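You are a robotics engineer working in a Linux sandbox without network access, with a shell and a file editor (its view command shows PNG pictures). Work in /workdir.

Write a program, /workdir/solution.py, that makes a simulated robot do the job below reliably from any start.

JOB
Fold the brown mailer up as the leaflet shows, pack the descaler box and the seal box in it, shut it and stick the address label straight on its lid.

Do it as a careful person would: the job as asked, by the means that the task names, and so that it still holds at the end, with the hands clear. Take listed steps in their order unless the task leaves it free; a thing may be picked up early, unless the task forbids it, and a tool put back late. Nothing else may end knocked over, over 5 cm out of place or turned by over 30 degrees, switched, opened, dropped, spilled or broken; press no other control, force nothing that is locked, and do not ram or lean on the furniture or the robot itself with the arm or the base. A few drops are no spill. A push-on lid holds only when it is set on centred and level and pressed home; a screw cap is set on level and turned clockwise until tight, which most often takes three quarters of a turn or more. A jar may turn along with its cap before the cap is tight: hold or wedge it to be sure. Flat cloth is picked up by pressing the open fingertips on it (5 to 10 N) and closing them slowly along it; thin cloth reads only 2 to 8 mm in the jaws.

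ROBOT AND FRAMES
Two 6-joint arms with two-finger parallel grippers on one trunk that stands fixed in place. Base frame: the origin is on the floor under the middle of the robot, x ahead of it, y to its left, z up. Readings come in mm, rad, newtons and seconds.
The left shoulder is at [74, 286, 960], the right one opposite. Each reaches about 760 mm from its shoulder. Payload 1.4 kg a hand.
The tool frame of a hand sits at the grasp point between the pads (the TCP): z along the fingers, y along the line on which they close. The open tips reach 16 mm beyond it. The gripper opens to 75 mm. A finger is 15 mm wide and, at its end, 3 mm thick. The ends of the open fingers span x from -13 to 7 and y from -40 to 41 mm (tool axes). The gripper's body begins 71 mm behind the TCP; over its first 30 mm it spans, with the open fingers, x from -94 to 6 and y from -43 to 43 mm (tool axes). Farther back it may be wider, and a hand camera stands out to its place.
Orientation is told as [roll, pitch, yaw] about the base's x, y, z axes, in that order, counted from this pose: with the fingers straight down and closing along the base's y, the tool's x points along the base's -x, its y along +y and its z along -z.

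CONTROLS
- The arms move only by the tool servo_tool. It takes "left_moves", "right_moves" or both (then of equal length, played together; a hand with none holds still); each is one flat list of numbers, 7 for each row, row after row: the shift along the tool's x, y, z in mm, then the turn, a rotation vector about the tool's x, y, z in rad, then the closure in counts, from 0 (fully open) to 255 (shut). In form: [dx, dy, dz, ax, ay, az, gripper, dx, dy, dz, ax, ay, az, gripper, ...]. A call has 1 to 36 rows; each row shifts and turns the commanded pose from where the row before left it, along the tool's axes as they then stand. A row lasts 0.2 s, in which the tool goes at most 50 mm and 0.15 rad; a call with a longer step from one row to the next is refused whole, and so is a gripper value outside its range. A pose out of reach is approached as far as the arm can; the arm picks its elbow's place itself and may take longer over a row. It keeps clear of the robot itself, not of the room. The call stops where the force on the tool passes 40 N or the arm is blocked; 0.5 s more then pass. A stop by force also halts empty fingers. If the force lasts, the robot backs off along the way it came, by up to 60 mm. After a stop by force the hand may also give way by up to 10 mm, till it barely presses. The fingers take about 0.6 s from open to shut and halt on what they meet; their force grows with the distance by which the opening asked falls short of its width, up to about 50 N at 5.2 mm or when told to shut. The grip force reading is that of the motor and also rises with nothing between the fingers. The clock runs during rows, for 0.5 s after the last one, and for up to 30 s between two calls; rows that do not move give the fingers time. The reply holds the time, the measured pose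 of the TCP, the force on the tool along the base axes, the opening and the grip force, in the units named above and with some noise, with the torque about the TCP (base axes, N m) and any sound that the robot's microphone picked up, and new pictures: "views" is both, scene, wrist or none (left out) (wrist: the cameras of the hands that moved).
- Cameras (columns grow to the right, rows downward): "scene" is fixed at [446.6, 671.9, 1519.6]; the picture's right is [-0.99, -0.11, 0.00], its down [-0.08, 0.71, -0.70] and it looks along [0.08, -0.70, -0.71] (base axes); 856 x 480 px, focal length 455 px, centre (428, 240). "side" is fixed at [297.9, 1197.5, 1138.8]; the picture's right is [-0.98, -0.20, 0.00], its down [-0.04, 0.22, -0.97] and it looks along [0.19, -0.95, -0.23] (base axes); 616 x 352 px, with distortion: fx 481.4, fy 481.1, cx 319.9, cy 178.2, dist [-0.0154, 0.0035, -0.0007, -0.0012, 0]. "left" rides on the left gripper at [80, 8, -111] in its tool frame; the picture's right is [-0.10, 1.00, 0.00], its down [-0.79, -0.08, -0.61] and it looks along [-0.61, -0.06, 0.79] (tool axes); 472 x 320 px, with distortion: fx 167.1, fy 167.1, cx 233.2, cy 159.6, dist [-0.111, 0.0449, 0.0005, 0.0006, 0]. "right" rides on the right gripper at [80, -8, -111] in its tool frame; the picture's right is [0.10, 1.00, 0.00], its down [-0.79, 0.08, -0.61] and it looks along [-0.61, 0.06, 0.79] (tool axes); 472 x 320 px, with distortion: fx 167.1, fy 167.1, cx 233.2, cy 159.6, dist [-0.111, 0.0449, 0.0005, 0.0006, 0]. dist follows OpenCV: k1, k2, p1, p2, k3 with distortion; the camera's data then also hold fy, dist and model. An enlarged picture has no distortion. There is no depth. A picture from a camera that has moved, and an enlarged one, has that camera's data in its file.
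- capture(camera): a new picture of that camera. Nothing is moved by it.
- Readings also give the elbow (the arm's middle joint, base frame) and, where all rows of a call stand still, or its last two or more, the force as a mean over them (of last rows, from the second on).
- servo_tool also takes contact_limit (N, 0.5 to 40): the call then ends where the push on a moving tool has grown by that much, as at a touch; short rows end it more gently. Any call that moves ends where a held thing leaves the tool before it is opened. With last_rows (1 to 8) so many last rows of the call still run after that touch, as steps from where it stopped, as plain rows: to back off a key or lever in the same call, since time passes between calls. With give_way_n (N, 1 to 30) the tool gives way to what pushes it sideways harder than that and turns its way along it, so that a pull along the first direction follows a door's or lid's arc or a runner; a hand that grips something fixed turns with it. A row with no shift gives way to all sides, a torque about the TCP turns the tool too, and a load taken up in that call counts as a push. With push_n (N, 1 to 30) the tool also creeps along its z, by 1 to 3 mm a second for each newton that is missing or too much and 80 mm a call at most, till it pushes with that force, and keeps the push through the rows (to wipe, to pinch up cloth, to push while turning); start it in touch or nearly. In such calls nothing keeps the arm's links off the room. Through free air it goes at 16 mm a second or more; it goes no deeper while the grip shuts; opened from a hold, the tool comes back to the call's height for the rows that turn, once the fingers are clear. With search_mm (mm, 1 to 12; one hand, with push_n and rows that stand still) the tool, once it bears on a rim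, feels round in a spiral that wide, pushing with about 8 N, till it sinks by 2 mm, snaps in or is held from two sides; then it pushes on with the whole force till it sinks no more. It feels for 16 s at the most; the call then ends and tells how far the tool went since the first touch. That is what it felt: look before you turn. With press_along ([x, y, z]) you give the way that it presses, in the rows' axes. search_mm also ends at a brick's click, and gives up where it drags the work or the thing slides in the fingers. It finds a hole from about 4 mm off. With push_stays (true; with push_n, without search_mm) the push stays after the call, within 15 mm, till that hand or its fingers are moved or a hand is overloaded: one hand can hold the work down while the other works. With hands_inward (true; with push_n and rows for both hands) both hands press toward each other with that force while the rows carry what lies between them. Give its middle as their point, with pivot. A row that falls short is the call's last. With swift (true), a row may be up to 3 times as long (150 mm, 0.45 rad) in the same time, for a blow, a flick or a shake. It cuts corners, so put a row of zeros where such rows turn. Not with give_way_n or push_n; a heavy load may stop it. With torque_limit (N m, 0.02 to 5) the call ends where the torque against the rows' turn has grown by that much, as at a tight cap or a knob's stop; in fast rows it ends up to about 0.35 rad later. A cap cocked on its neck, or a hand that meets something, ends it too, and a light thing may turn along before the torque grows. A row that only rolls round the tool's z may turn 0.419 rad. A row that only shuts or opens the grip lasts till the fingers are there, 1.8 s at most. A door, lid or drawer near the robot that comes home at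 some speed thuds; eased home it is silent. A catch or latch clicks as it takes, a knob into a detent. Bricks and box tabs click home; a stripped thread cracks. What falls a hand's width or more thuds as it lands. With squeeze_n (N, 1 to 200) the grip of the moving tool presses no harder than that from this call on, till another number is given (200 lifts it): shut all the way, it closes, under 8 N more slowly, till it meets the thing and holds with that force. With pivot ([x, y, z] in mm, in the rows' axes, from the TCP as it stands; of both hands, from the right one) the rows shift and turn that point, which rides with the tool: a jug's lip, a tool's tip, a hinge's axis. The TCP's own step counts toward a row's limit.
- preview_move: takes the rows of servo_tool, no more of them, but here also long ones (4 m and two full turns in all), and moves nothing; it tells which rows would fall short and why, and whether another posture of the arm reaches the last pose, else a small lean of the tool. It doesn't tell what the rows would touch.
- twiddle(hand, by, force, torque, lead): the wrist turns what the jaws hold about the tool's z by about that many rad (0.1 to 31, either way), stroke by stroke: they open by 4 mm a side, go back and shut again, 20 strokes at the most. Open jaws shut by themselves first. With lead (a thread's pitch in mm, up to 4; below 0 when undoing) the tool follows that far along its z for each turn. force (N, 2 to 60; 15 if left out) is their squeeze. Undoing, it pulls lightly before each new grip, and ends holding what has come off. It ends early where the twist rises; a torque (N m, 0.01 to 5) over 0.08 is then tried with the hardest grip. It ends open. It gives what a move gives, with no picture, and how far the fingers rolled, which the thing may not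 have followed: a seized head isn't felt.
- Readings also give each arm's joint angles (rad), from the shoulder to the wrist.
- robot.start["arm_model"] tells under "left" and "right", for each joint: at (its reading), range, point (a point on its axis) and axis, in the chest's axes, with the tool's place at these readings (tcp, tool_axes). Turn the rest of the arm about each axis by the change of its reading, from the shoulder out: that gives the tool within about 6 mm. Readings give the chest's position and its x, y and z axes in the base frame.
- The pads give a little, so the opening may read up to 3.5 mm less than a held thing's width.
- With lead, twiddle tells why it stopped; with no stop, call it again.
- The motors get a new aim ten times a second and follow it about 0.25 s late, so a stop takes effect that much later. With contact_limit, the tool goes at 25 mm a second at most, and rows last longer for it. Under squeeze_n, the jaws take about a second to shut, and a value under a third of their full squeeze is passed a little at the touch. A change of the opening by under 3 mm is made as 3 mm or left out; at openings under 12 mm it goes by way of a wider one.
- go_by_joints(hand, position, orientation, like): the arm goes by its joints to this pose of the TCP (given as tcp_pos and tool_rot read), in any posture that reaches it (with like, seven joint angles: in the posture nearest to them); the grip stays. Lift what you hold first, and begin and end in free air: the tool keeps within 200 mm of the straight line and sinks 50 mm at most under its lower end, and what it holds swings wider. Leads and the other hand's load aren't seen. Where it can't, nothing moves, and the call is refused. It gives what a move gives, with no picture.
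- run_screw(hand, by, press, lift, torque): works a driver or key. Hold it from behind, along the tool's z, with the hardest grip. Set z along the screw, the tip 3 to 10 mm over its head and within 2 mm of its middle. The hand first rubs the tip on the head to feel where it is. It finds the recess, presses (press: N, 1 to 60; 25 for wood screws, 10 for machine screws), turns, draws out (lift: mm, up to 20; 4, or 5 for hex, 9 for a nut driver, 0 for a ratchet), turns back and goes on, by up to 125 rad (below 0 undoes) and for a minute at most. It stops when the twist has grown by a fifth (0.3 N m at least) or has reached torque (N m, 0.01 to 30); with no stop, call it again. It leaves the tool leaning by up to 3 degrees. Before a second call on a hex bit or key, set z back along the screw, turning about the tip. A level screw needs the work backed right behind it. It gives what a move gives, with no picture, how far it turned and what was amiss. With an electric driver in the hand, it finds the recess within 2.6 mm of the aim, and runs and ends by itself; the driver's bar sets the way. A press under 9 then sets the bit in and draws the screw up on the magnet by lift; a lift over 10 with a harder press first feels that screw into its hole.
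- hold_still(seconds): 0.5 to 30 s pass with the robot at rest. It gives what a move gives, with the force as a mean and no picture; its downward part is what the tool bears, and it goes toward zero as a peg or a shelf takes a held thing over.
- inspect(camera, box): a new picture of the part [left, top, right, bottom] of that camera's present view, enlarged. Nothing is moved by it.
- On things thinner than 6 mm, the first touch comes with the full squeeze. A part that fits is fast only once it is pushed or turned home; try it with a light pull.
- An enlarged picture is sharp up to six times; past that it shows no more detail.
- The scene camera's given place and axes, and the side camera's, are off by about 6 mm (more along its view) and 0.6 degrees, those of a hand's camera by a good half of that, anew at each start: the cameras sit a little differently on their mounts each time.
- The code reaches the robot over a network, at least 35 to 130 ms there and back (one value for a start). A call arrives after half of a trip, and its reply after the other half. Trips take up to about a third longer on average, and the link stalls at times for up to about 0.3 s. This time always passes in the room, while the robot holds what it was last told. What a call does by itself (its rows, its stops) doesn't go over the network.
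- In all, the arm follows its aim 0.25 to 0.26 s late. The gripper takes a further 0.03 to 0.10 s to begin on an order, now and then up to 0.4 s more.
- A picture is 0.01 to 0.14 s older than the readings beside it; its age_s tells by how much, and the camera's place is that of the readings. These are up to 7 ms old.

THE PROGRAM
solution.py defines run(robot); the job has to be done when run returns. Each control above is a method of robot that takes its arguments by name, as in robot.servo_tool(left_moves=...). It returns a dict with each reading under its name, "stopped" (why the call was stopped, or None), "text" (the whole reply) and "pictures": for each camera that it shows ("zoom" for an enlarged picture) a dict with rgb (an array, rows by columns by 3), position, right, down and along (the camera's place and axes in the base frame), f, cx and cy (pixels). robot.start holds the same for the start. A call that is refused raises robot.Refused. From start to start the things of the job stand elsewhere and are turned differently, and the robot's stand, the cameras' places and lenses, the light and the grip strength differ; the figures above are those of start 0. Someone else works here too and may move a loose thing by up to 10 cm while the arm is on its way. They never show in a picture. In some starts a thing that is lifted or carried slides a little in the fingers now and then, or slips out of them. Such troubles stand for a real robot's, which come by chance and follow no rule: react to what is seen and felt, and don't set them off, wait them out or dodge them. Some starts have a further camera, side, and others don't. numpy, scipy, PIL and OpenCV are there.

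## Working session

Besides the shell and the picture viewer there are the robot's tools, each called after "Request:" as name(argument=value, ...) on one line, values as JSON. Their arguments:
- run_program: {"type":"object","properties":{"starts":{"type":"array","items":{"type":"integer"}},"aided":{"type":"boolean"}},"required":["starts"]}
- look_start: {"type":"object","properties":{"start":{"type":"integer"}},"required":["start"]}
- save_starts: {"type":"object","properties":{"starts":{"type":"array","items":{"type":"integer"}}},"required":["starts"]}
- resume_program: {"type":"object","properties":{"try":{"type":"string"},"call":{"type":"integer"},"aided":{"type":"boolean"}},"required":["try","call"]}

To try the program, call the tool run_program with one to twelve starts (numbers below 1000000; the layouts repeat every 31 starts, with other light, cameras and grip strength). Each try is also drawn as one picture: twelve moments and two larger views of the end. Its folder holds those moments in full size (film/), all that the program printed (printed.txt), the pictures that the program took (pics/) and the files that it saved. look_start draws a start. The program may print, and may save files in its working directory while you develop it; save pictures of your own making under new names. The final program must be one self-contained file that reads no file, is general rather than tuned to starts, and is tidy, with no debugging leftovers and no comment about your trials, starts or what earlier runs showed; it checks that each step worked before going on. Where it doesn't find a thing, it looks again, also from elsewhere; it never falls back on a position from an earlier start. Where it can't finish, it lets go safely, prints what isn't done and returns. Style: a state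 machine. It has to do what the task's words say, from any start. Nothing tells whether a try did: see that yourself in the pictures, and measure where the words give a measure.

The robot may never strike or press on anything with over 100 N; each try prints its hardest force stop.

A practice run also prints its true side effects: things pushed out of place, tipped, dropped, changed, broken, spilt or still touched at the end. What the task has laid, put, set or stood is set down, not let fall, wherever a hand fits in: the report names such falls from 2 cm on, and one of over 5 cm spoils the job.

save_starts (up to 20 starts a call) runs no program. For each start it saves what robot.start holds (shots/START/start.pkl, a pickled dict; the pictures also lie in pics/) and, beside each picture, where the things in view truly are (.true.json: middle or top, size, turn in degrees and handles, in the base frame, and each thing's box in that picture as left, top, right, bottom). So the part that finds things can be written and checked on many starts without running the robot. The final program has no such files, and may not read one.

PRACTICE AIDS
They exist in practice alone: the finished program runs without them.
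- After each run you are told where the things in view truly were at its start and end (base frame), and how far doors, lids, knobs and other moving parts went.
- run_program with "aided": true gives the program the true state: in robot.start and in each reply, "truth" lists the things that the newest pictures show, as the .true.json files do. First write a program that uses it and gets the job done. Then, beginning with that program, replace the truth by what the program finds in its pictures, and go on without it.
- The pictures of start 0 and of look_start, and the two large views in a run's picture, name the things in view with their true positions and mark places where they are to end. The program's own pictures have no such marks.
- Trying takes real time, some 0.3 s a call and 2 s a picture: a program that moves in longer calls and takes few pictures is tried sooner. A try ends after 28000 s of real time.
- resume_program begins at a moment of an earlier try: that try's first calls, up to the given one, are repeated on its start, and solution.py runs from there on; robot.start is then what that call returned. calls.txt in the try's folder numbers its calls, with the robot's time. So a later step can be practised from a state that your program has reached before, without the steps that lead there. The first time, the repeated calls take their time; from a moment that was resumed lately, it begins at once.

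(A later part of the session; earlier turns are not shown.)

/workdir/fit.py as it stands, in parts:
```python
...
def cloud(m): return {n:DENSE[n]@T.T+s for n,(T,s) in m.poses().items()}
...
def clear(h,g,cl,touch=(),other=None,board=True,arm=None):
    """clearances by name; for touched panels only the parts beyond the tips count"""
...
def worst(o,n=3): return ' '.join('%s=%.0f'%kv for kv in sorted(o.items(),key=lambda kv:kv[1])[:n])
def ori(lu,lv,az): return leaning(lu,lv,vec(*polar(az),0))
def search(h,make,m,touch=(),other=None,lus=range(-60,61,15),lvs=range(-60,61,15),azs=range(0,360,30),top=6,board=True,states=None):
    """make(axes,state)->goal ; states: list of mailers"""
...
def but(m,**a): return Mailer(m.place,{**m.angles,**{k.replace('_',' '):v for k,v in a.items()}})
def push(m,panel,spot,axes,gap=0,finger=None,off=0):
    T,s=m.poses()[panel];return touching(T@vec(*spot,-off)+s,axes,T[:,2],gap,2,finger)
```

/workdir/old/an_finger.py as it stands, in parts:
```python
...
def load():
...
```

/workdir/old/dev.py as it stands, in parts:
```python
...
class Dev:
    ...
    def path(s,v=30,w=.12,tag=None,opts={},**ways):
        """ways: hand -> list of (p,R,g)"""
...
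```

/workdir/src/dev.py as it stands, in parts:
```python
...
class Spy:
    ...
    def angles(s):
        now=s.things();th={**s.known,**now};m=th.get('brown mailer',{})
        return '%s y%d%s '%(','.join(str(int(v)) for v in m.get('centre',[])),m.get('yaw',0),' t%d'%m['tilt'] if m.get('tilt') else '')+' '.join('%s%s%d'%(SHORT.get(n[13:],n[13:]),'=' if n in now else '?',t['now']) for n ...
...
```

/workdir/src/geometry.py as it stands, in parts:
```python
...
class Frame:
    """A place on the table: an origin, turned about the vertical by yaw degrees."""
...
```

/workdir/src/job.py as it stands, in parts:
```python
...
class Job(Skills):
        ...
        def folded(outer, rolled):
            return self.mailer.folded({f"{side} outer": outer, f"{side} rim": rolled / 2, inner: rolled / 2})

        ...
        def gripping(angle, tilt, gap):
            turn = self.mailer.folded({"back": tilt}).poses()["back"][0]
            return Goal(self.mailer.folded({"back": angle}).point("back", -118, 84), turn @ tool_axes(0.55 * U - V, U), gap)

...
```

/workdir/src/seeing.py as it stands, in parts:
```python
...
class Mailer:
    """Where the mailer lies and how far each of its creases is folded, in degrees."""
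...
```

Request:
resume_program(try="057_start0", call=177, aided=true)

```text
start 0: the program ran to its end; ended at 384 s after 52 calls; force stops 0; side effects: none; picture: runs/059_start0/film.png
truly, at the start (base frame, mm): brown mailer middle [424.0, 115.0, 741.0], turned -84.0 degrees; descaler box middle [561.0, -416.0, 762.0], turned -17.0 degrees; brown mailer inside top [428.0, 115.0, 743.0], turned -84.0 degrees; seal box middle [586.0, -335.0, 761.0], turned -17.0 degrees; address label middle [616.0, -241.0, 827.0], turned -17.0 degrees; brown mailer right front ear middle [345.0, -16.0, 741.0], turned to -0.0 degrees (shut 90.0, open 0.0); brown mailer front wall middle [332.0, 106.0, 741.0], turned to 0.0 degrees (shut 90.0, open 0.0); brown mailer right outer wall middle [437.0, -15.0, 741.0], turned to 0.0 degrees (shut 90.0, open 0.0); brown mailer right wall top middle [440.0, -49.0, 741.0], turned to 0.0 degrees (shut 90.0, open 0.0); brown mailer left front ear middle [321.0, 228.0, 741.0], turned to -0.0 degrees (shut 90.0, open 0.0); brown mailer right inner wall middle [443.0, -84.0, 741.0], turned to 0.0 degrees (shut 90.0, open 0.0); brown mailer left outer wall middle [412.0, 244.0, 741.0], turned to 0.0 degrees (shut 90.0, open 0.0); brown mailer right back ear middle [527.0, 2.0, 741.0], turned to 0.0 degrees (shut 90.0, open 0.0); brown mailer back wall middle [517.0, 124.0, 741.0], turned to -0.0 degrees (shut 90.0, open 0.0); brown mailer left wall top middle [408.0, 279.0, 741.0], turned to 0.0 degrees (shut 90.0, open 0.0); brown mailer left inner wall middle [405.0, 313.0, 741.0], turned to 0.0 degrees (shut 90.0, open 0.0)
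truly, at the end (base frame, mm): brown mailer middle [396.0, 322.0, 742.0], turned 4.0 degrees; descaler box middle [561.0, -416.0, 762.0], turned -17.0 degrees; brown mailer inside top [396.0, 326.0, 743.0], turned 4.0 degrees; seal box middle [586.0, -335.0, 761.0], turned -17.0 degrees; address label middle [616.0, -241.0, 827.0], turned -17.0 degrees; brown mailer tuck flap middle [391.0, 394.0, 952.0], turned to 0.4 degrees (shut 90.0, open 0.0); brown mailer lid middle [392.0, 388.0, 864.0], turned to -4.3 degrees (shut 90.0, open 0.0); brown mailer right lid wing middle [502.0, 395.0, 865.0], turned to -0.0 degrees (shut 90.0, open 0.0); brown mailer front wall middle [400.0, 262.0, 773.0], turned to 92.3 degrees (shut 90.0, open 0.0); brown mailer left front ear middle [283.0, 239.0, 772.0], turned to -34.0 degrees (shut 90.0, open 0.0); brown mailer right front ear middle [518.0, 254.0, 772.0], turned to -33.9 degrees (shut 90.0, open 0.0); brown mailer back wall middle [392.0, 383.0, 773.0], turned to 90.2 degrees (shut 90.0, open 0.0); brown mailer left lid wing middle [281.0, 380.0, 865.0], turned to 0.0 degrees (shut 90.0, open 0.0); brown mailer right back ear middle [507.0, 408.0, 772.0], turned to -37.6 degrees (shut 90.0, open 0.0); brown mailer right outer wall middle [526.0, 331.0, 741.0], turned to 0.0 degrees (shut 90.0, open 0.0); brown mailer right wall top middle [560.0, 333.0, 741.0], turned to 0.0 degrees (shut 90.0, open 0.0)
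truly, parts that move: brown mailer right front ear turns from 90 (shut) to 0 (open) degrees: -0 at the start, -60.2 to -0 on the way, -33.9 at the end; brown mailer front wall turns from 90 (shut) to 0 (open) degrees: 0 at the start, 0 to 158.5 on the way, 92.3 at the end; brown mailer right outer wall turns from 90 (shut) to 0 (open) degrees: 0 at the start, 0 to 0.6 on the way, 0 at the end; brown mailer right wall top turns from 90 (shut) to 0 (open) degrees: 0 at the start, 0 to 0 on the way, 0 at the end; brown mailer left front ear turns from 90 (shut) to 0 (open) degrees: -0 at the start, -60.2 to 1.9 on the way, -34 at the end; brown mailer right inner wall turns from 90 (shut) to 0 (open) degrees: 0 at the start, 0 to 0 on the way, 0 at the end; brown mailer left outer wall turns from 90 (shut) to 0 (open) degrees: 0 at the start, 0 to 0.3 on the way, -0 at the end; brown mailer right back ear turns from 90 (shut) to 0 (open) degrees: 0 at the start, -37.7 to 0 on the way, -37.6 at the end
#183 lifted |l e-1,1,-2 F0,-0,1 g2.5 | 394,293,766 y8 t9 B=89 lbe=-37 LID=-4 rbe=-37 TF=1
#188 under |r e-3,-1,1 F-0,0,-1 | 394,296,766 y8 t9 B=90 lbe?-37 lfe=1 LID=-4 rbe?-37
   seen  q0.59 ~0 ~1 ~2 [400.7 294.3] 7.1 front=18 back=86 lid=-4 lbe=-15 rbe=-39
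#198 pinned |l e-1,0,0 F0,0,-20 |r e-3,0,1 F-0,0,-1 | 397,297,741 y8 B=91 F=15 lbe=-37 lfe=1 LID=-4 rbe=-37
#199 lift 25 |r e-3,4,-5 F-0,-1,5 | 397,297,741 y8 B=91 F=23 lbe=-37 lfe=1 LID=-4 rbe=-37
#200 lift 45 |r e-4,-3,-11 F-0,1,5 | 397,297,742 y8 B=91 F=32 lbe=-37 lfe=1 LID=-4 rbe=-37
#201 lift 65 |r e-7,-10,-15 F1,5,4 | 397,299,741 y7 B=91 F=42 lbe=-37 lfe=1 LID=-4 rbe=-37
#202 lift 85 |r e-10,-5,-9 F1,5,3 | 397,299,741 y7 B=91 F=77 lbe?-37 lfe=1 LID=-4 rbe=-37
#203 lift 102 |r e3,-0,2 F0,5,1 | 397,299,741 y7 B=91 F=101 lbe?-37 lfe=1 LID=-4 rbe=-37
#206 again |r e0,-0,1 F0,1,0 | 397,299,741 y7 B=91 F=49 lbe=-37 lfe=1 LID=-4 rbe=-37
#207 push 70 |r e-2,-3,-6 F0,2,1 | 397,299,741 y7 B=91 F=63 lbe=-37 lfe=1 LID=-4 rbe=-37
#208 push 90 |r e-3,2,-4 F1,3,0 | 397,299,741 y7 B=91 F=90 lbe=-37 lfe=1 LID=-4 rbe=-37
#209 push 110 |r e-1,-1,-4 F-0,3,-0 | 397,299,741 y7 B=91 F=109 lbe=-37 lfe=1 LID=-4 rbe=-37
#210 push 130 |r e-1,-1,-0 F1,5,-3 | 397,299,741 y7 B=91 F=129 lbe=-37 LID=-4 rbe=-37
#211 push 140 |r e-2,-2,2 F1,7,-7 | 397,299,741 y7 B=91 F=136 lbe=-37 lfe=-3 LID=-4 rbe=-37 rfe=-3
#218 press 0.55 [38. 41. 29.] 145 |l e-1,2,-2 F0,2,-13 |r e-0,-1,-4 F-0,1,-8 | 397,299,741 y7 B=91 F=144 lbe?-37 lfe=-14 LID=-4 rbe=-37 rfe=-14
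#219 press 0.8 [37. 43. 27.] 148 |l e-0,2,-2 F0,4,-19 |r e-1,-2,-4 F-0,1,-8 | 397,299,741 y7 B=91 F=147 lbe?-37 lfe=-23 LID=-4 rbe=-37 rfe=-23
#220 press 0.95 [37. 44. 25.] 151 |l e-0,1,-2 F0,5,-23 |r e-0,-0,-2 F-0,1,-8 | 397,299,741 y7 B=91 F=150 lbe?-37 lfe=-31 LID=-4 rbe=-37 rfe=-31
#221 press 1 [37. 46. 23.] 154 |l e-0,1,-2 F0,5,-24 |r e-0,-0,-2 F-0,2,-8 | 397,299,741 y7 B=91 F=153 lbe?-37 lfe=-42 LID=-4 rbe=-37 rfe=-42
#222 press 1 [37. 48. 18.] 159 |l e0,2,-4 F0,5,-23 |r e-2,-2,-4 F-0,2,-8 | 397,299,741 y7 B=91 F=158 lbe?-37 lfe=-60 LID=-4 rbe=-37 rfe=-60
   seen  q0.79 ~0 ~1 ~1 ~1 ~1 [400.8 319.8] 3.3 front=93 back=89 lid=-4 lfe=-32 lbe=-15 rfe=-36 rbe=-39
#229 F | 396,322,742 y4 B=90 F=92 lbe?-37 lfe=-34 LID=-4 rbe=-37 rfe=-33
checkpoint F call 229
```

```bash
cd /workdir
cat > /tmp/t.py <<'E'
import sys; sys.path.insert(0,'/workdir')
from fit import *
n,st,arms,ey=pickle.load(open('/workdir/runs/059_start0/cp_F.pkl','rb'));m0=st['mailer'];ARM.update(arms)
base={'back':90,'front':90,'lid':-4,**{f'{s} {w} ear':-36 for s in SIGN for w in('front','back')}}
for place in (Frame(412,300,-92),Frame(400,290,-60)):
  m=Mailer(place,base);hold=m.gripping('front',(-62,-101),.27*U);print(place.yaw,'holder',worst(clear('left',hold,{k:v for k,v in cloud(m).items() if k!='front'})))
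  for ear,vv,mm in (('right back ear',86,m),('right front ear',-86,but(m,right_back_ear=88))):
    for angs in ((-36,),(0,45),(90,),(130,160)):
      print(ear,angs)
      search('right',lambda ax,s:push(s,ear,(139,vv),ax,off=12 if s.angles[ear]<0 else 0),mm,touch=(ear,),other=hold,states=[mm.folded({ear:a}) for a in angs],lus=range(-60,1,15),lvs=range(-30,61,15),azs=range(180,361,30),top=3)
E
time python3 /tmp/t.py
```

```text
-92.0 holder joint=12 left front ear=18 flap=42
right back ear (-36,)
   (-60, 0, 300) right back ear=4 joint=4 board=12 right wing=29
   (-60, 0, 270) board=0 joint=5 right back ear=10 right wing=32
   (-60, 15, 270) right back ear=-1 board=2 right wing=24 joint=28
right back ear (0, 45)
   (-45, 0, 240) right back ear=9 board=13 right wing=18 joint=23
   (-45, 0, 270) right back ear=6 right wing=12 joint=16 back=26
   (-45, 45, 210) right back ear=1 board=2 joint=14 right front ear=22
right back ear (90,)
   (-45, 30, 240) right wing=16 back=23 right back ear=29 right front ear=30
   (-45, 45, 240) right front ear=13 right back ear=22 back=27 joint=29
   (-30, 45, 240) right back ear=12 right front ear=23 joint=27 back=27
right back ear (130, 160)
   (-45, 45, 210) back=6 right wing=7 joint=10 right back ear=16
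   (-45, 30, 360) arms=6 right wing=9 back=10 front=11
   (-45, 60, 240) right front ear=4 front=5 right wing=11 back=12
right front ear (-36,)
   (-15, 30, 360) trunk=26 right front ear=31 front=33 joint=36
   (-30, 30, 330) trunk=24 right front ear=25 front=30 board=34
   (-15, 15, 360) right front ear=20 joint=28 arms=32 front=35
right front ear (0, 45)
   (-30, 45, 330) front=9 right front ear=12 board=12 trunk=22
   (-30, 45, 300) right front ear=7 trunk=10 table=16 front=27
   (0, 45, 240) trunk=7 right front ear=11 front=11 joint=12
right front ear (90,)
   (-45, 60, 240) right back ear=12 front=17 right front ear=20 joint=23
   (-45, 0, 360) right back ear=11 board=12 right front ear=13 table=27
   (-30, 45, 240) right back ear=11 right front ear=14 front=19 joint=24
right front ear (130, 160)
   (-45, -15, 360) right back ear=5 front=6 right front ear=7 lid=9
   (-60, 30, 240) right back ear=-0 front=-0 right front ear=5 board=13
   (-45, 0, 210) right back ear=-1 table=1 front=2 joint=4
-60.0 holder left front ear=18 joint=37 flap=44
right back ear (-36,)
   (-45, 60, 210) right back ear=-4 front=-2 right front ear=3 right wing=12
   (-60, 60, 360) right back ear=-6 right wing=8 front=16 table=17
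   (-45, 60, 180) right back ear=-6 table=9 board=10 right wing=13
right back ear (0, 45)
   (-30, 45, 180) right back ear=0 joint=18 board=22 table=23
   (-45, 45, 210) right back ear=1 joint=9 board=12 right front ear=22
   (-15, 60, 180) right back ear=0 right front ear=2 front=7 board=16
right back ear (90,)
   (-45, 45, 210) right front ear=19 board=21 back=26 table=28
   (-30, 45, 210) right front ear=17 right back ear=18 back=29 joint=36
   (-60, 45, 270) joint=17 board=19 right front ear=21 right wing=26
right back ear (130, 160)
   (-45, 45, 210) back=6 right wing=7 right back ear=16 lid=16
   (-45, 60, 240) right front ear=4 front=5 right wing=11 back=12
   (-45, 60, 210) right front ear=0 front=4 back=11 board=14
right front ear (-36,)
   (0, 45, 240) trunk=27 table=36 front=36 right front ear=36
   (0, 45, 270) board=26 table=27 right front ear=29 front=34
   (0, 30, 360) arms=21 board=30 front=31 right front ear=40
right front ear (0, 45)
   (-15, 45, 270) right front ear=11 board=20 front=21 table=24
   (0, 45, 240) right front ear=11 front=11 table=35 right back ear=39
   (-30, 45, 270) right front ear=9 board=9 front=21 table=25
right front ear (90,)
   (-30, 45, 210) right back ear=13 right front ear=19 front=22 joint=35
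   (-30, 45, 180) front=13 right back ear=14 joint=14 table=21
   (-30, 30, 180) joint=13 right back ear=14 front=15 table=21
right front ear (130, 160)
   (-60, 30, 240) right back ear=-0 front=-0 right front ear=5 joint=17
   (-60, 30, 270) front=-1 right back ear=1 right front ear=1 right wing=3
   (-60, 30, 210) right front ear=-6 front=-4 table=-1 right back ear=3
real	0m13.668s
user	0m13.763s
sys	0m0.060s
```

```bash
cd /workdir; cat >> fit.py <<'E'
def tune(score,x0,steps,n=1500,seed=0):
    """random search; score(x)->(value,info)"""
    r=np.random.default_rng(seed);x=np.array(x0,float);b=score(x)
    for i in range(n):
        y=x+r.normal(size=len(x))*steps*(r.random(len(x))<.4)*(1-.8*i/n);s=score(y)
        if s[0]>b[0]: x,b=y,s
    return x,b
def soft(o,k=3.): v=np.array(list(o.values()),float);return -k*np.log(np.exp(-np.minimum(v,60)/k).sum())
E
cat > /tmp/t.py <<'E'
import sys; sys.path.insert(0,'/workdir')
from fit import *
n,st,arms,ey=pickle.load(open('/workdir/runs/059_start0/cp_F.pkl','rb'));m0=st['mailer'];ARM.update(arms)
base={'back':90,'front':90,'lid':-4,**{f'{s} {w} ear':-36 for s in SIGN for w in('front','back')}}
place=Frame(412,300,-92)
m=Mailer(place,base);hold=m.gripping('front',(-62,-101),.27*U)
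for first in (0,1):
 for ear,sv,other in (('right back ear',1,'right front ear'),('right front ear',-1,'right back ear')):
  mm=m if first else m.folded({other:82})
  for ang,x0s in ((-36,((-55,0,280),(-20,25,340))),(30,((-45,0,255),(-25,45,320))),(90,((-45,35,240),(-40,30,300),(-45,0,350))),(152,((-45,45,215),(-45,0,350),(-40,20,260)))):
    s=mm.folded({ear:ang});cl=cloud(s);out=[]
    def score(x):
        g=push(s,ear,(141,sv*(61.5+np.clip(x[3],20,38))),place.axes@ori(*x[:3]),off=12 if ang<0 else 0);o=clear('right',g,cl,(ear,),hold);return soft(o),o
    for x0 in x0s:
        x,(v,o)=tune(score,(*x0,28),vec(6,6,10,3),150);out.append('%s %s'%(x.round().astype(int),worst(o,2)))
    print('first' if first else 'second',ear[6:11],ang,' | '.join(out))
E
time python3 /tmp/t.py
```

```text
second back  -36 [-45  -4 270  38] joint=3 right wing=34 | [-59  14 292  39] right wing=23 board=25
second back  30 [-52   2 277  37] right wing=25 board=27 | [-19  47 327  39] right front ear=21 board=23
second back  90 [-51  27 248  20] right front ear=14 right wing=18 | [-49  18 348  42] right front ear=9 board=14 | [-32  10 361  41] right front ear=10 right wing=16
second back  152 [-37  41 213  41] right front ear=4 right wing=5 | [-45  20 399  37] back=15 right wing=15 | [-60  41 240  12] right front ear=0 back=2
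second front -36 [-57   9 314  39] trunk=16 right front ear=16 | [-20  23 362  43] front=37 right front ear=38
second front 30 [-43  -2 252  31] front=29 right wing=32 | [-29  51 321  38] front=19 board=23
second front 90 [-42  62 230  22] right back ear=10 front=15 | [-42  40 304  36] right back ear=11 front=15 | [-42   1 374  36] right back ear=11 board=15
second front 152 [-59  29 244  37] front=6 right back ear=8 | [-50 -12 360  28] right front ear=9 front=11 | [-49  19 238  37] front=5 right back ear=9
first back  -36 [-45  -4 270  38] joint=3 right wing=34 | [-59  14 292  39] right wing=23 board=25
first back  30 [-52   2 277  37] right wing=25 board=27 | [-18  51 323  44] right wing=25 front=27
first back  90 [-51  42 241  39] right front ear=27 back=27 | [-31  29 349  39] right front ear=25 right back ear=28 | [-58   2 399  29] right wing=20 right front ear=21
first back  152 [-47  48 214  14] back=13 joint=13 | [-47  33 350  27] arms=16 back=16 | [-49  53 222  27] right front ear=12 right wing=14
first front -36 [-57   9 314  39] trunk=16 right front ear=16 | [-20  23 362  43] front=37 right front ear=38
first front 30 [-43  -2 252  31] front=29 right wing=32 | [-29  51 321  38] front=19 board=23
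first front 90 [-48  33 240  30] joint=30 right wing=31 | [-53  47 259  34] right front ear=31 front=32 | [-47   2 357  25] board=12 right front ear=14
first front 152 [-63  22 232  35] front=8 right wing=12 | [-49 -19 366  27] right front ear=11 table=14 | [-59  20 249  27] right wing=10 front=10
real	0m26.774s
user	0m26.876s
sys	0m0.064s
```

```bash
cd /workdir; ls; wc -l src/*.py; cat src/geometry.py src/arms.py
```

```text
fit.py
layouts.json
mock.py
mont.py
old
pics
plot.py
rect.py
runs
scan.py
shots
solution.py
src
start0
state_a.pkl
state_b.pkl
t_vis.py
truepose.json
  299 src/arms.py
  221 src/cameras.py
   67 src/dev.py
   71 src/geometry.py
  326 src/job.py
   71 src/mailer.py
  190 src/seeing.py
  205 src/skills.py
 1450 total
import cv2
import numpy as np
from scipy.ndimage import gaussian_filter1d, map_coordinates
from scipy.optimize import least_squares
from scipy.spatial.transform import Rotation

# ---------------------------------------------------------------- geometry (mm, N; degrees where named so)

TABLE = 740.0
X, Y, Z = np.eye(3)


def vec(*values):
    return np.array(values, float)


def unit(v):
    return np.asarray(v, float) / np.linalg.norm(v)


def rotation(vector):
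    return cv2.Rodrigues(np.array(vector, float))[0]


def rotation_vector(matrix):
    return Rotation.from_matrix(matrix).as_rotvec()


def about(axis, degrees):
    return rotation(unit(axis) * np.radians(degrees))


def polar(degrees):
    return np.cos(np.radians(degrees)), np.sin(np.radians(degrees))


def wrap(degrees, period=360.0):
    return (degrees + period / 2) % period - period / 2


def tool_axes(fingers, flat_side):
    """Axes of a hand whose fingers point one way and whose flat (camera) side faces another."""
    z = unit(fingers)
    x = unit(flat_side - z * (z @ flat_side))
    return np.column_stack([x, np.cross(z, x), z])


class Frame:
    """A place on the table: an origin, turned about the vertical by yaw degrees."""

    def __init__(self, x, y, yaw, z=TABLE):
        self.origin, self.yaw, self.axes = vec(x, y, z), float(yaw), about(Z, yaw)

    def __call__(self, *point):
        return self.origin + np.asarray(point if len(point) == 3 else point[0], float) @ self.axes.T

    def local(self, point):
        return (point - self.origin) @ self.axes

    def moved(self, dx, dy, turn):
        return Frame(self.origin[0] + dx, self.origin[1] + dy, self.yaw + turn, self.origin[2])

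    def raised(self, height, pivot=(0, 0, 0), turn=np.eye(3)):
        """This place lifted off the table, and tilted about one of its points by a turn in its own axes."""
        other = Frame(0, 0, self.yaw)
        other.origin, other.axes = self(pivot - turn @ pivot) + height * Z, self.axes @ turn
        return other


class Trouble(Exception):
    """A step did not go as it should."""
from geometry import *

# ---------------------------------------------------------------- the arms

SHOULDER = {"left": vec(60, 300, 960), "right": vec(60, -300, 960)}
UPPER_ARM, FOREARM, WRIST, HAND, HAND_OFFSET, ELBOW_BEND = 264.0, 252.3, 74.0, 166.5, 43.3, 0.2402
JOINT_LOW = vec(-2.583, -1.536, 0.49, -1.536, 0.035, -2.059)
JOINT_HIGH = vec(2.583, 2.059, 3.054, 1.536, 3.107, 2.059)
SERVO_GIVE = 1e-3 / vec(80, 80, 80, 10, 10, 10)  # rad per N mm, seen in the readings
LINK_GIVE = 1e-3 * np.radians([0.05, 0.03, 0.02, 0.55, 0.8, 0.6])  # rad per N mm, not seen in them
JOINT_PLAY = np.radians([0.12, 0.03, 0, 0, 0.03, 0.05])
MOST_STRAIN = 96.0  # an aim much farther than this from the tool counts as a blocked arm
BLOCKED = 4.5  # N, more than the joints' friction explains
OPEN = 75.0
TIP = vec(0, 0, 16)


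def arm_points(side, q):
    """Tool position and axes, and the shoulder, elbow and two wrist points, at these joint angles."""
    out = vec(np.cos(q[0]), np.sin(q[0]), 0)
    across = vec(-out[1], out[0], 0)

    def link(angle):
        return np.sin(angle) * out + np.cos(angle) * Z

    pitch = q[1] + q[2] + q[3]
    shoulder = SHOULDER[side] + 20 * out
    elbow = shoulder + UPPER_ARM * link(q[1])
    wrist = elbow + FOREARM * link(q[1] + q[2] - ELBOW_BEND)
    knuckle = wrist + WRIST * link(pitch)
    z = link(pitch) * np.sin(q[4]) - across * np.cos(q[4])
    y0 = link(pitch) * np.cos(q[4]) + across * np.sin(q[4])
    x0 = link(pitch + np.pi / 2)
    x, y = x0 * np.cos(q[5]) + y0 * np.sin(q[5]), y0 * np.cos(q[5]) - x0 * np.sin(q[5])
    return knuckle + HAND * z + HAND_OFFSET * x, np.array([x, y, z]).T, (shoulder, elbow, wrist, knuckle)


def arm_joints(side, position, axes, straightest=0.0):
    """Joint angles that put the tool there; for a pose too far away the elbow is as straight as is allowed."""
    x, z = axes[:, 0], axes[:, 2]
    knuckle = position - HAND * z - HAND_OFFSET * x - SHOULDER[side]
    heading = np.arctan2(knuckle[1], knuckle[0])
    out = vec(np.cos(heading), np.sin(heading), 0)
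    across = vec(-out[1], out[0], 0)
    pitch = np.arctan2(z @ out, z[2]) % (2 * np.pi)
    swing = np.arccos(np.clip(-z @ across, -1, 1))
    r, h = knuckle @ out - 20 - WRIST * np.sin(pitch), knuckle[2] - WRIST * np.cos(pitch)
    elbow = np.arccos(np.clip((r * r + h * h - UPPER_ARM**2 - FOREARM**2) / (2 * UPPER_ARM * FOREARM), -1, np.cos(straightest)))
    lift = np.arctan2(r, h) - np.arctan2(FOREARM * np.sin(elbow), UPPER_ARM + FOREARM * np.cos(elbow))
    x0 = np.cos(pitch) * out - np.sin(pitch) * Z
    y0 = (np.sin(pitch) * out + np.cos(pitch) * Z) * np.cos(swing) + across * np.sin(swing)
    return vec(heading, lift, elbow + ELBOW_BEND, pitch - lift - elbow - ELBOW_BEND, swing, np.arctan2(x @ y0, x @ x0))


def joint_room(q):
    return min((q - JOINT_LOW).min(), (JOINT_HIGH - q).min())


def jacobian(side, q, at):
    """Motion (shift over turn) of a point of the tool for each joint."""
    position, axes, (shoulder, elbow, wrist, knuckle) = arm_points(side, q)
    across = vec(-np.sin(q[0]), np.cos(q[0]), 0)
    spin = np.array([Z, across, across, across, np.cross(knuckle - wrist, across) / WRIST, axes[:, 2]])
    levers = position + axes @ at - np.array([SHOULDER[side], shoulder, elbow, wrist, knuckle, knuckle])
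    return np.vstack([np.cross(spin, levers).T, spin.T])


def sag(side, q):
    """How far the hand's weight bends the wrist."""
    return LINK_GIVE * vec(0, 0, 0, 1, 1, 0) * jacobian(side, q, vec(-30, 0, -120))[2] * -8.8


def arm_spheres(side, q, gap):
    """Rows of x, y, z, radius that cover an arm."""
    position, axes, (shoulder, elbow, wrist, knuckle) = arm_points(side, q)
    back = np.cross(knuckle - wrist, vec(-np.sin(q[0]), np.cos(q[0]), 0)) / WRIST
    rods = [(shoulder, elbow, 42, 7), (elbow, wrist, 40, 8), (wrist, knuckle, 34, 3),
            (knuckle + 25 * back, knuckle + 60 * back, 32, 2), (wrist + 25 * back, wrist + 55 * back, 28, 2)]
    hand = [((-43, 0, -180), (-43, 0, -100), 30, 4), ((0, 0, -118), (70, 0, -118), 12, 4), ((87, 0, -118),) * 2 + (22, 1)]
    hand += [((-82, y, -78), (-8, y, -78), 17, 4) for y in (-28, 0, 28)]
    for s in (-1, 1):
        y = s * gap / 2
        hand += [((-88, y + s * 13, -58), (-6, y + s * 13, -58), 15, 5), ((-50, y + s * 9, -40), (-4, y + s * 9, -36), 12, 3),
                 ((-22, y + s * 6, -16), (-2, y + s * 6, -16), 10, 2), ((-6, y + s * 3, -2), (0, y + s, 10), 8, 2)]
    rods += [(position + axes @ a, position + axes @ b, r, n) for a, b, r, n in hand]
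    return np.vstack([np.c_[np.linspace(a, b, n), np.full(n, r)] for a, b, r, n in rods])


def gap_between(a, b):
    return (np.linalg.norm(a[:, None, :3] - b[None, :, :3], axis=2) - a[:, None, 3] - b[None, :, 3]).min()


def gap_to_trunk(spheres):
    s = spheres[5:]
    return (np.hypot(np.maximum(s[:, 0] - 178, 0), np.maximum(abs(s[:, 2] - 850) - 50, 0)) - s[:, 3]).min()


class Goal:
    """Where a point of the tool is to be, how the tool is turned, its opening, and the force it exerts there."""

    def __init__(self, point, axes, gap=0.0, at=TIP, force=(0, 0, 0)):
        self.point, self.axes, self.gap = np.array(point, float), axes, float(gap)
        self.at, self.force = np.array(at, float), np.array(force, float)

    @property
    def position(self):
        return self.point - self.axes @ self.at

    def but(self, **changes):
        return Goal(**{**vars(self), **changes})

    def shifted(self, shift, **changes):
        return self.but(point=self.point + shift, **changes)

    def held_at(self, at):
        return self.but(point=self.position + self.axes @ at, at=at)

    def turned(self, centre, turn, **changes):
        return self.but(point=centre + turn @ (self.point - centre), axes=turn @ self.axes).but(**changes)

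    def carried(self, start, end, **changes):
        """This goal, moved along with a thing from one frame to another."""
        return self.but(point=end(start.local(self.point)), axes=end.axes @ start.axes.T @ self.axes, **changes)

    def toward(self, other, t):
        start = self.held_at(other.at)
        return other.but(point=start.point + t * (other.point - start.point), force=start.force + t * (other.force - start.force),
                         axes=start.axes @ rotation(t * rotation_vector(start.axes.T @ other.axes)))


class Arm:
    """One arm: its readings, its present aim, and how its true pose differs from the read one."""

    def __init__(self, side, reply):
        self.side = side
        self.errors = np.zeros(17)  # joint zeros, shift and tilt of the shoulder, shift and turn of the camera
        self.read(reply)
        self.resync()

    def read(self, reply):
        axes = Rotation.from_euler("xyz", reply[self.side + "_tool_rot"]).as_matrix() * [-1, 1, -1]
        self.joints = arm_joints(self.side, vec(*reply[self.side + "_tcp_pos"]), axes)
        self.gap = reply[self.side + "_finger_gap"]

    def resync(self):
        self.aim, self.trim = self.joints.copy(), np.zeros(6)
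        self.goal = Goal(*self.pose(), gap=getattr(self, "goal", self).gap, at=np.zeros(3))

    def bent(self, joints):
        strain = self.aim - joints
        return joints + sag(self.side, joints) - strain * LINK_GIVE / SERVO_GIVE - JOINT_PLAY * np.tanh(strain / 0.003)

    def pose_at(self, bent, errors):
        position, axes, _ = arm_points(self.side, bent + errors[:6])
        tilt, base = rotation([*errors[9:11], 0]), SHOULDER[self.side]
        return base + errors[6:9] + tilt @ (position - base), tilt @ axes

    def pose(self):
        return self.pose_at(self.bent(self.joints), self.errors)

    def point(self, at=TIP):
        position, axes = self.pose()
        return position + axes @ at

    def joints_for(self, goal):
        tilt, base = rotation([*self.errors[9:11], 0]), SHOULDER[self.side]
        q = arm_joints(self.side, base + (goal.position - base - self.errors[6:9]) @ tilt, tilt.T @ goal.axes, 0.29) - self.errors[:6]
        return q - sag(self.side, q)

    def aim_for(self, goal):
        q = self.joints_for(goal)
        lever = jacobian(self.side, q, goal.at)[:3]
        torques = goal.force @ lever
        strain = np.linalg.norm(lever @ (SERVO_GIVE * torques))
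        aim = q + (SERVO_GIVE + LINK_GIVE) * torques * MOST_STRAIN / max(strain, MOST_STRAIN) + self.trim
        return np.clip(aim, JOINT_LOW + 0.01, JOINT_HIGH - 0.01)

    def goal_at(self, joints, **rest):
        return Goal(*self.pose_at(joints + sag(self.side, joints), self.errors), at=np.zeros(3), **rest)

    def reaches(self, goal):
        """Whether the arm comes at least near to a goal."""
        joints = self.joints_for(goal)
        return joint_room(joints) > -0.15 and np.linalg.norm(self.goal_at(joints).position - goal.position) < 20

    def push(self):
        """The force that the tool exerts, reckoned from how far the joints stay behind their aim."""
        weight = 1 / vec(1, 1.5, 1.5, 0.25, 0.15, 0.15)
        lever = jacobian(self.side, self.joints, self.goal.at)[:3].T
        return np.linalg.lstsq(lever * weight[:, None], (self.aim - self.joints) / SERVO_GIVE * weight, rcond=None)[0]

    def miss(self, pressed=()):
        """Shift and turn from the true pose to the goal, without the shift along the directions pressed."""
        position, axes = self.pose()
        shift = self.goal.point - position - axes @ self.goal.at
        for direction in pressed:
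            shift -= unit(direction) * (shift @ unit(direction))
        return np.r_[shift, rotation_vector(self.goal.axes @ axes.T)]

    def correct(self, pressed=(), gain=1.0):
        change = np.linalg.solve(jacobian(self.side, self.joints, self.goal.at), self.miss(pressed))
        limit = vec(0.04, 0.04, 0.05, 0.15, 0.15, 0.1)
        self.trim = np.clip(self.trim + gain * change, -limit, limit)


class Hands:
    """Moves both arms, in true coordinates."""

    def __init__(self, robot):
        self.robot, self.heard = robot, ""
        self.arms = {side: Arm(side, robot.start) for side in SHOULDER}

    def __getitem__(self, side):
        return self.arms[side]

    def take(self, reply):
        for arm in self.arms.values():
            arm.read(reply)
        self.heard += reply["text"]
        return reply

    def move(self, speed=150.0, turn=35.0, dwell=0, options=None, **paths):
        """Each hand named goes straight from goal to goal; speed in mm and turn in degrees a second."""
        paths = {side: path if isinstance(path, list) else [path] for side, path in paths.items()}
        steps = {side: [] for side in paths}
        last = {side: self[side].goal for side in paths}
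        for k in range(max(map(len, paths.values()))):
            goals = {side: path[min(k, len(path) - 1)] for side, path in paths.items()}
            seconds = 0.01
            for side, goal in goals.items():
                a, b = (arm_points(side, self[side].aim_for(g)) for g in (last[side], goal))
                seconds = max(seconds, np.linalg.norm(a[0] - b[0]) / speed,
                              np.degrees(np.linalg.norm(rotation_vector(a[1].T @ b[1]))) / turn)
            count = int(np.ceil(seconds / 0.2))
            for side, goal in goals.items():
                steps[side] += [last[side].toward(goal, (i + 1) / count) for i in range(count)]
            last = goals
        self.play({side: goals + goals[-1:] * dwell for side, goals in steps.items()}, options or {})

    def play(self, steps, options):
        rows = []
        aims = {side: self[side].aim for side in steps}
        for goals in (dict(zip(steps, row)) for row in zip(*steps.values())):
            targets = {side: self[side].aim_for(goal) for side, goal in goals.items()}
            legs = {}
            for side in steps:
                if not self[side].reaches(goals[side]):
                    raise Trouble(f"the {side} hand cannot reach {goals[side].point.round()}")
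                (p0, r0, _), (p1, r1, _) = arm_points(side, aims[side]), arm_points(side, targets[side])
                legs[side] = (p1 - p0) @ r0, rotation_vector(r0.T @ r1)
            count = int(max(max(np.linalg.norm(shift) / 49, np.linalg.norm(turn) / 0.148) for shift, turn in legs.values())) + 1
            for i in range(count):
                rows.append({side: ([*(shift @ rotation(turn * i / count) / count), *(turn / count),
                                     round(255 * (1 - np.clip(goals[side].gap / OPEN, 0, 1)))],
                                    aims[side] + (targets[side] - aims[side]) * (i + 1) / count, goals[side])
                             for side, (shift, turn) in legs.items()})
                rows[-1]["whole"] = i == count - 1
            aims = targets
        while rows:
            size = max(i for i, row in enumerate(rows[:36]) if row["whole"]) + 1
            batch, rows = rows[:size], rows[size:]
            moves = {side + "_moves": [float(v) for row in batch for v in row[side][0]] for side in steps}
            reply = self.take(self.robot.servo_tool(views="none", **moves, **options))
            for side in steps:
                _, self[side].aim, self[side].goal = batch[-1][side]
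            short = [key for key in reply if "out of reach" in key]
            if reply["stopped"] or short:
                for side in steps:
                    self[side].resync()
                raise Trouble(f"a move was cut short: {reply['stopped'] or reply[short[0]]}")

    def settle(self, side, pressed=(), within=0.7, tries=4):
        """Corrects the aim until the hand is at its goal, other than along the directions it presses."""
        arm = self[side]
        for _ in range(tries):
            miss, trim = arm.miss(pressed), arm.trim
            if np.linalg.norm(miss[:3]) < within and np.linalg.norm(miss[3:]) < 0.02:
                break
            arm.correct(pressed)
            self.move(dwell=1, **{side: arm.goal})
            if (arm.push() - arm.goal.force) @ unit(miss[:3]) > BLOCKED:
                arm.trim = trim
                self.move(**{side: arm.goal})
                break

    def track(self, side, goals, pressed=(), speed=60.0):
        """Follows the goals one by one, correcting the aim on the way."""
        for goal in goals:
            self.move(speed=speed, **{side: goal})
            self[side].correct(pressed(goal) if callable(pressed) else pressed, gain=0.6)

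    def press(self, dwell=1, **forces):
        """Each hand named exerts a force from where it now is."""
        for side in forces:
            self[side].trim = np.zeros(6)
        self.move(speed=80, dwell=dwell, **{side: self[side].goal.but(point=self[side].point(self[side].goal.at), force=force) for side, force in forces.items()})

    def wait(self, seconds=0.5):
        self.take(self.robot.hold_still(seconds=seconds))
```

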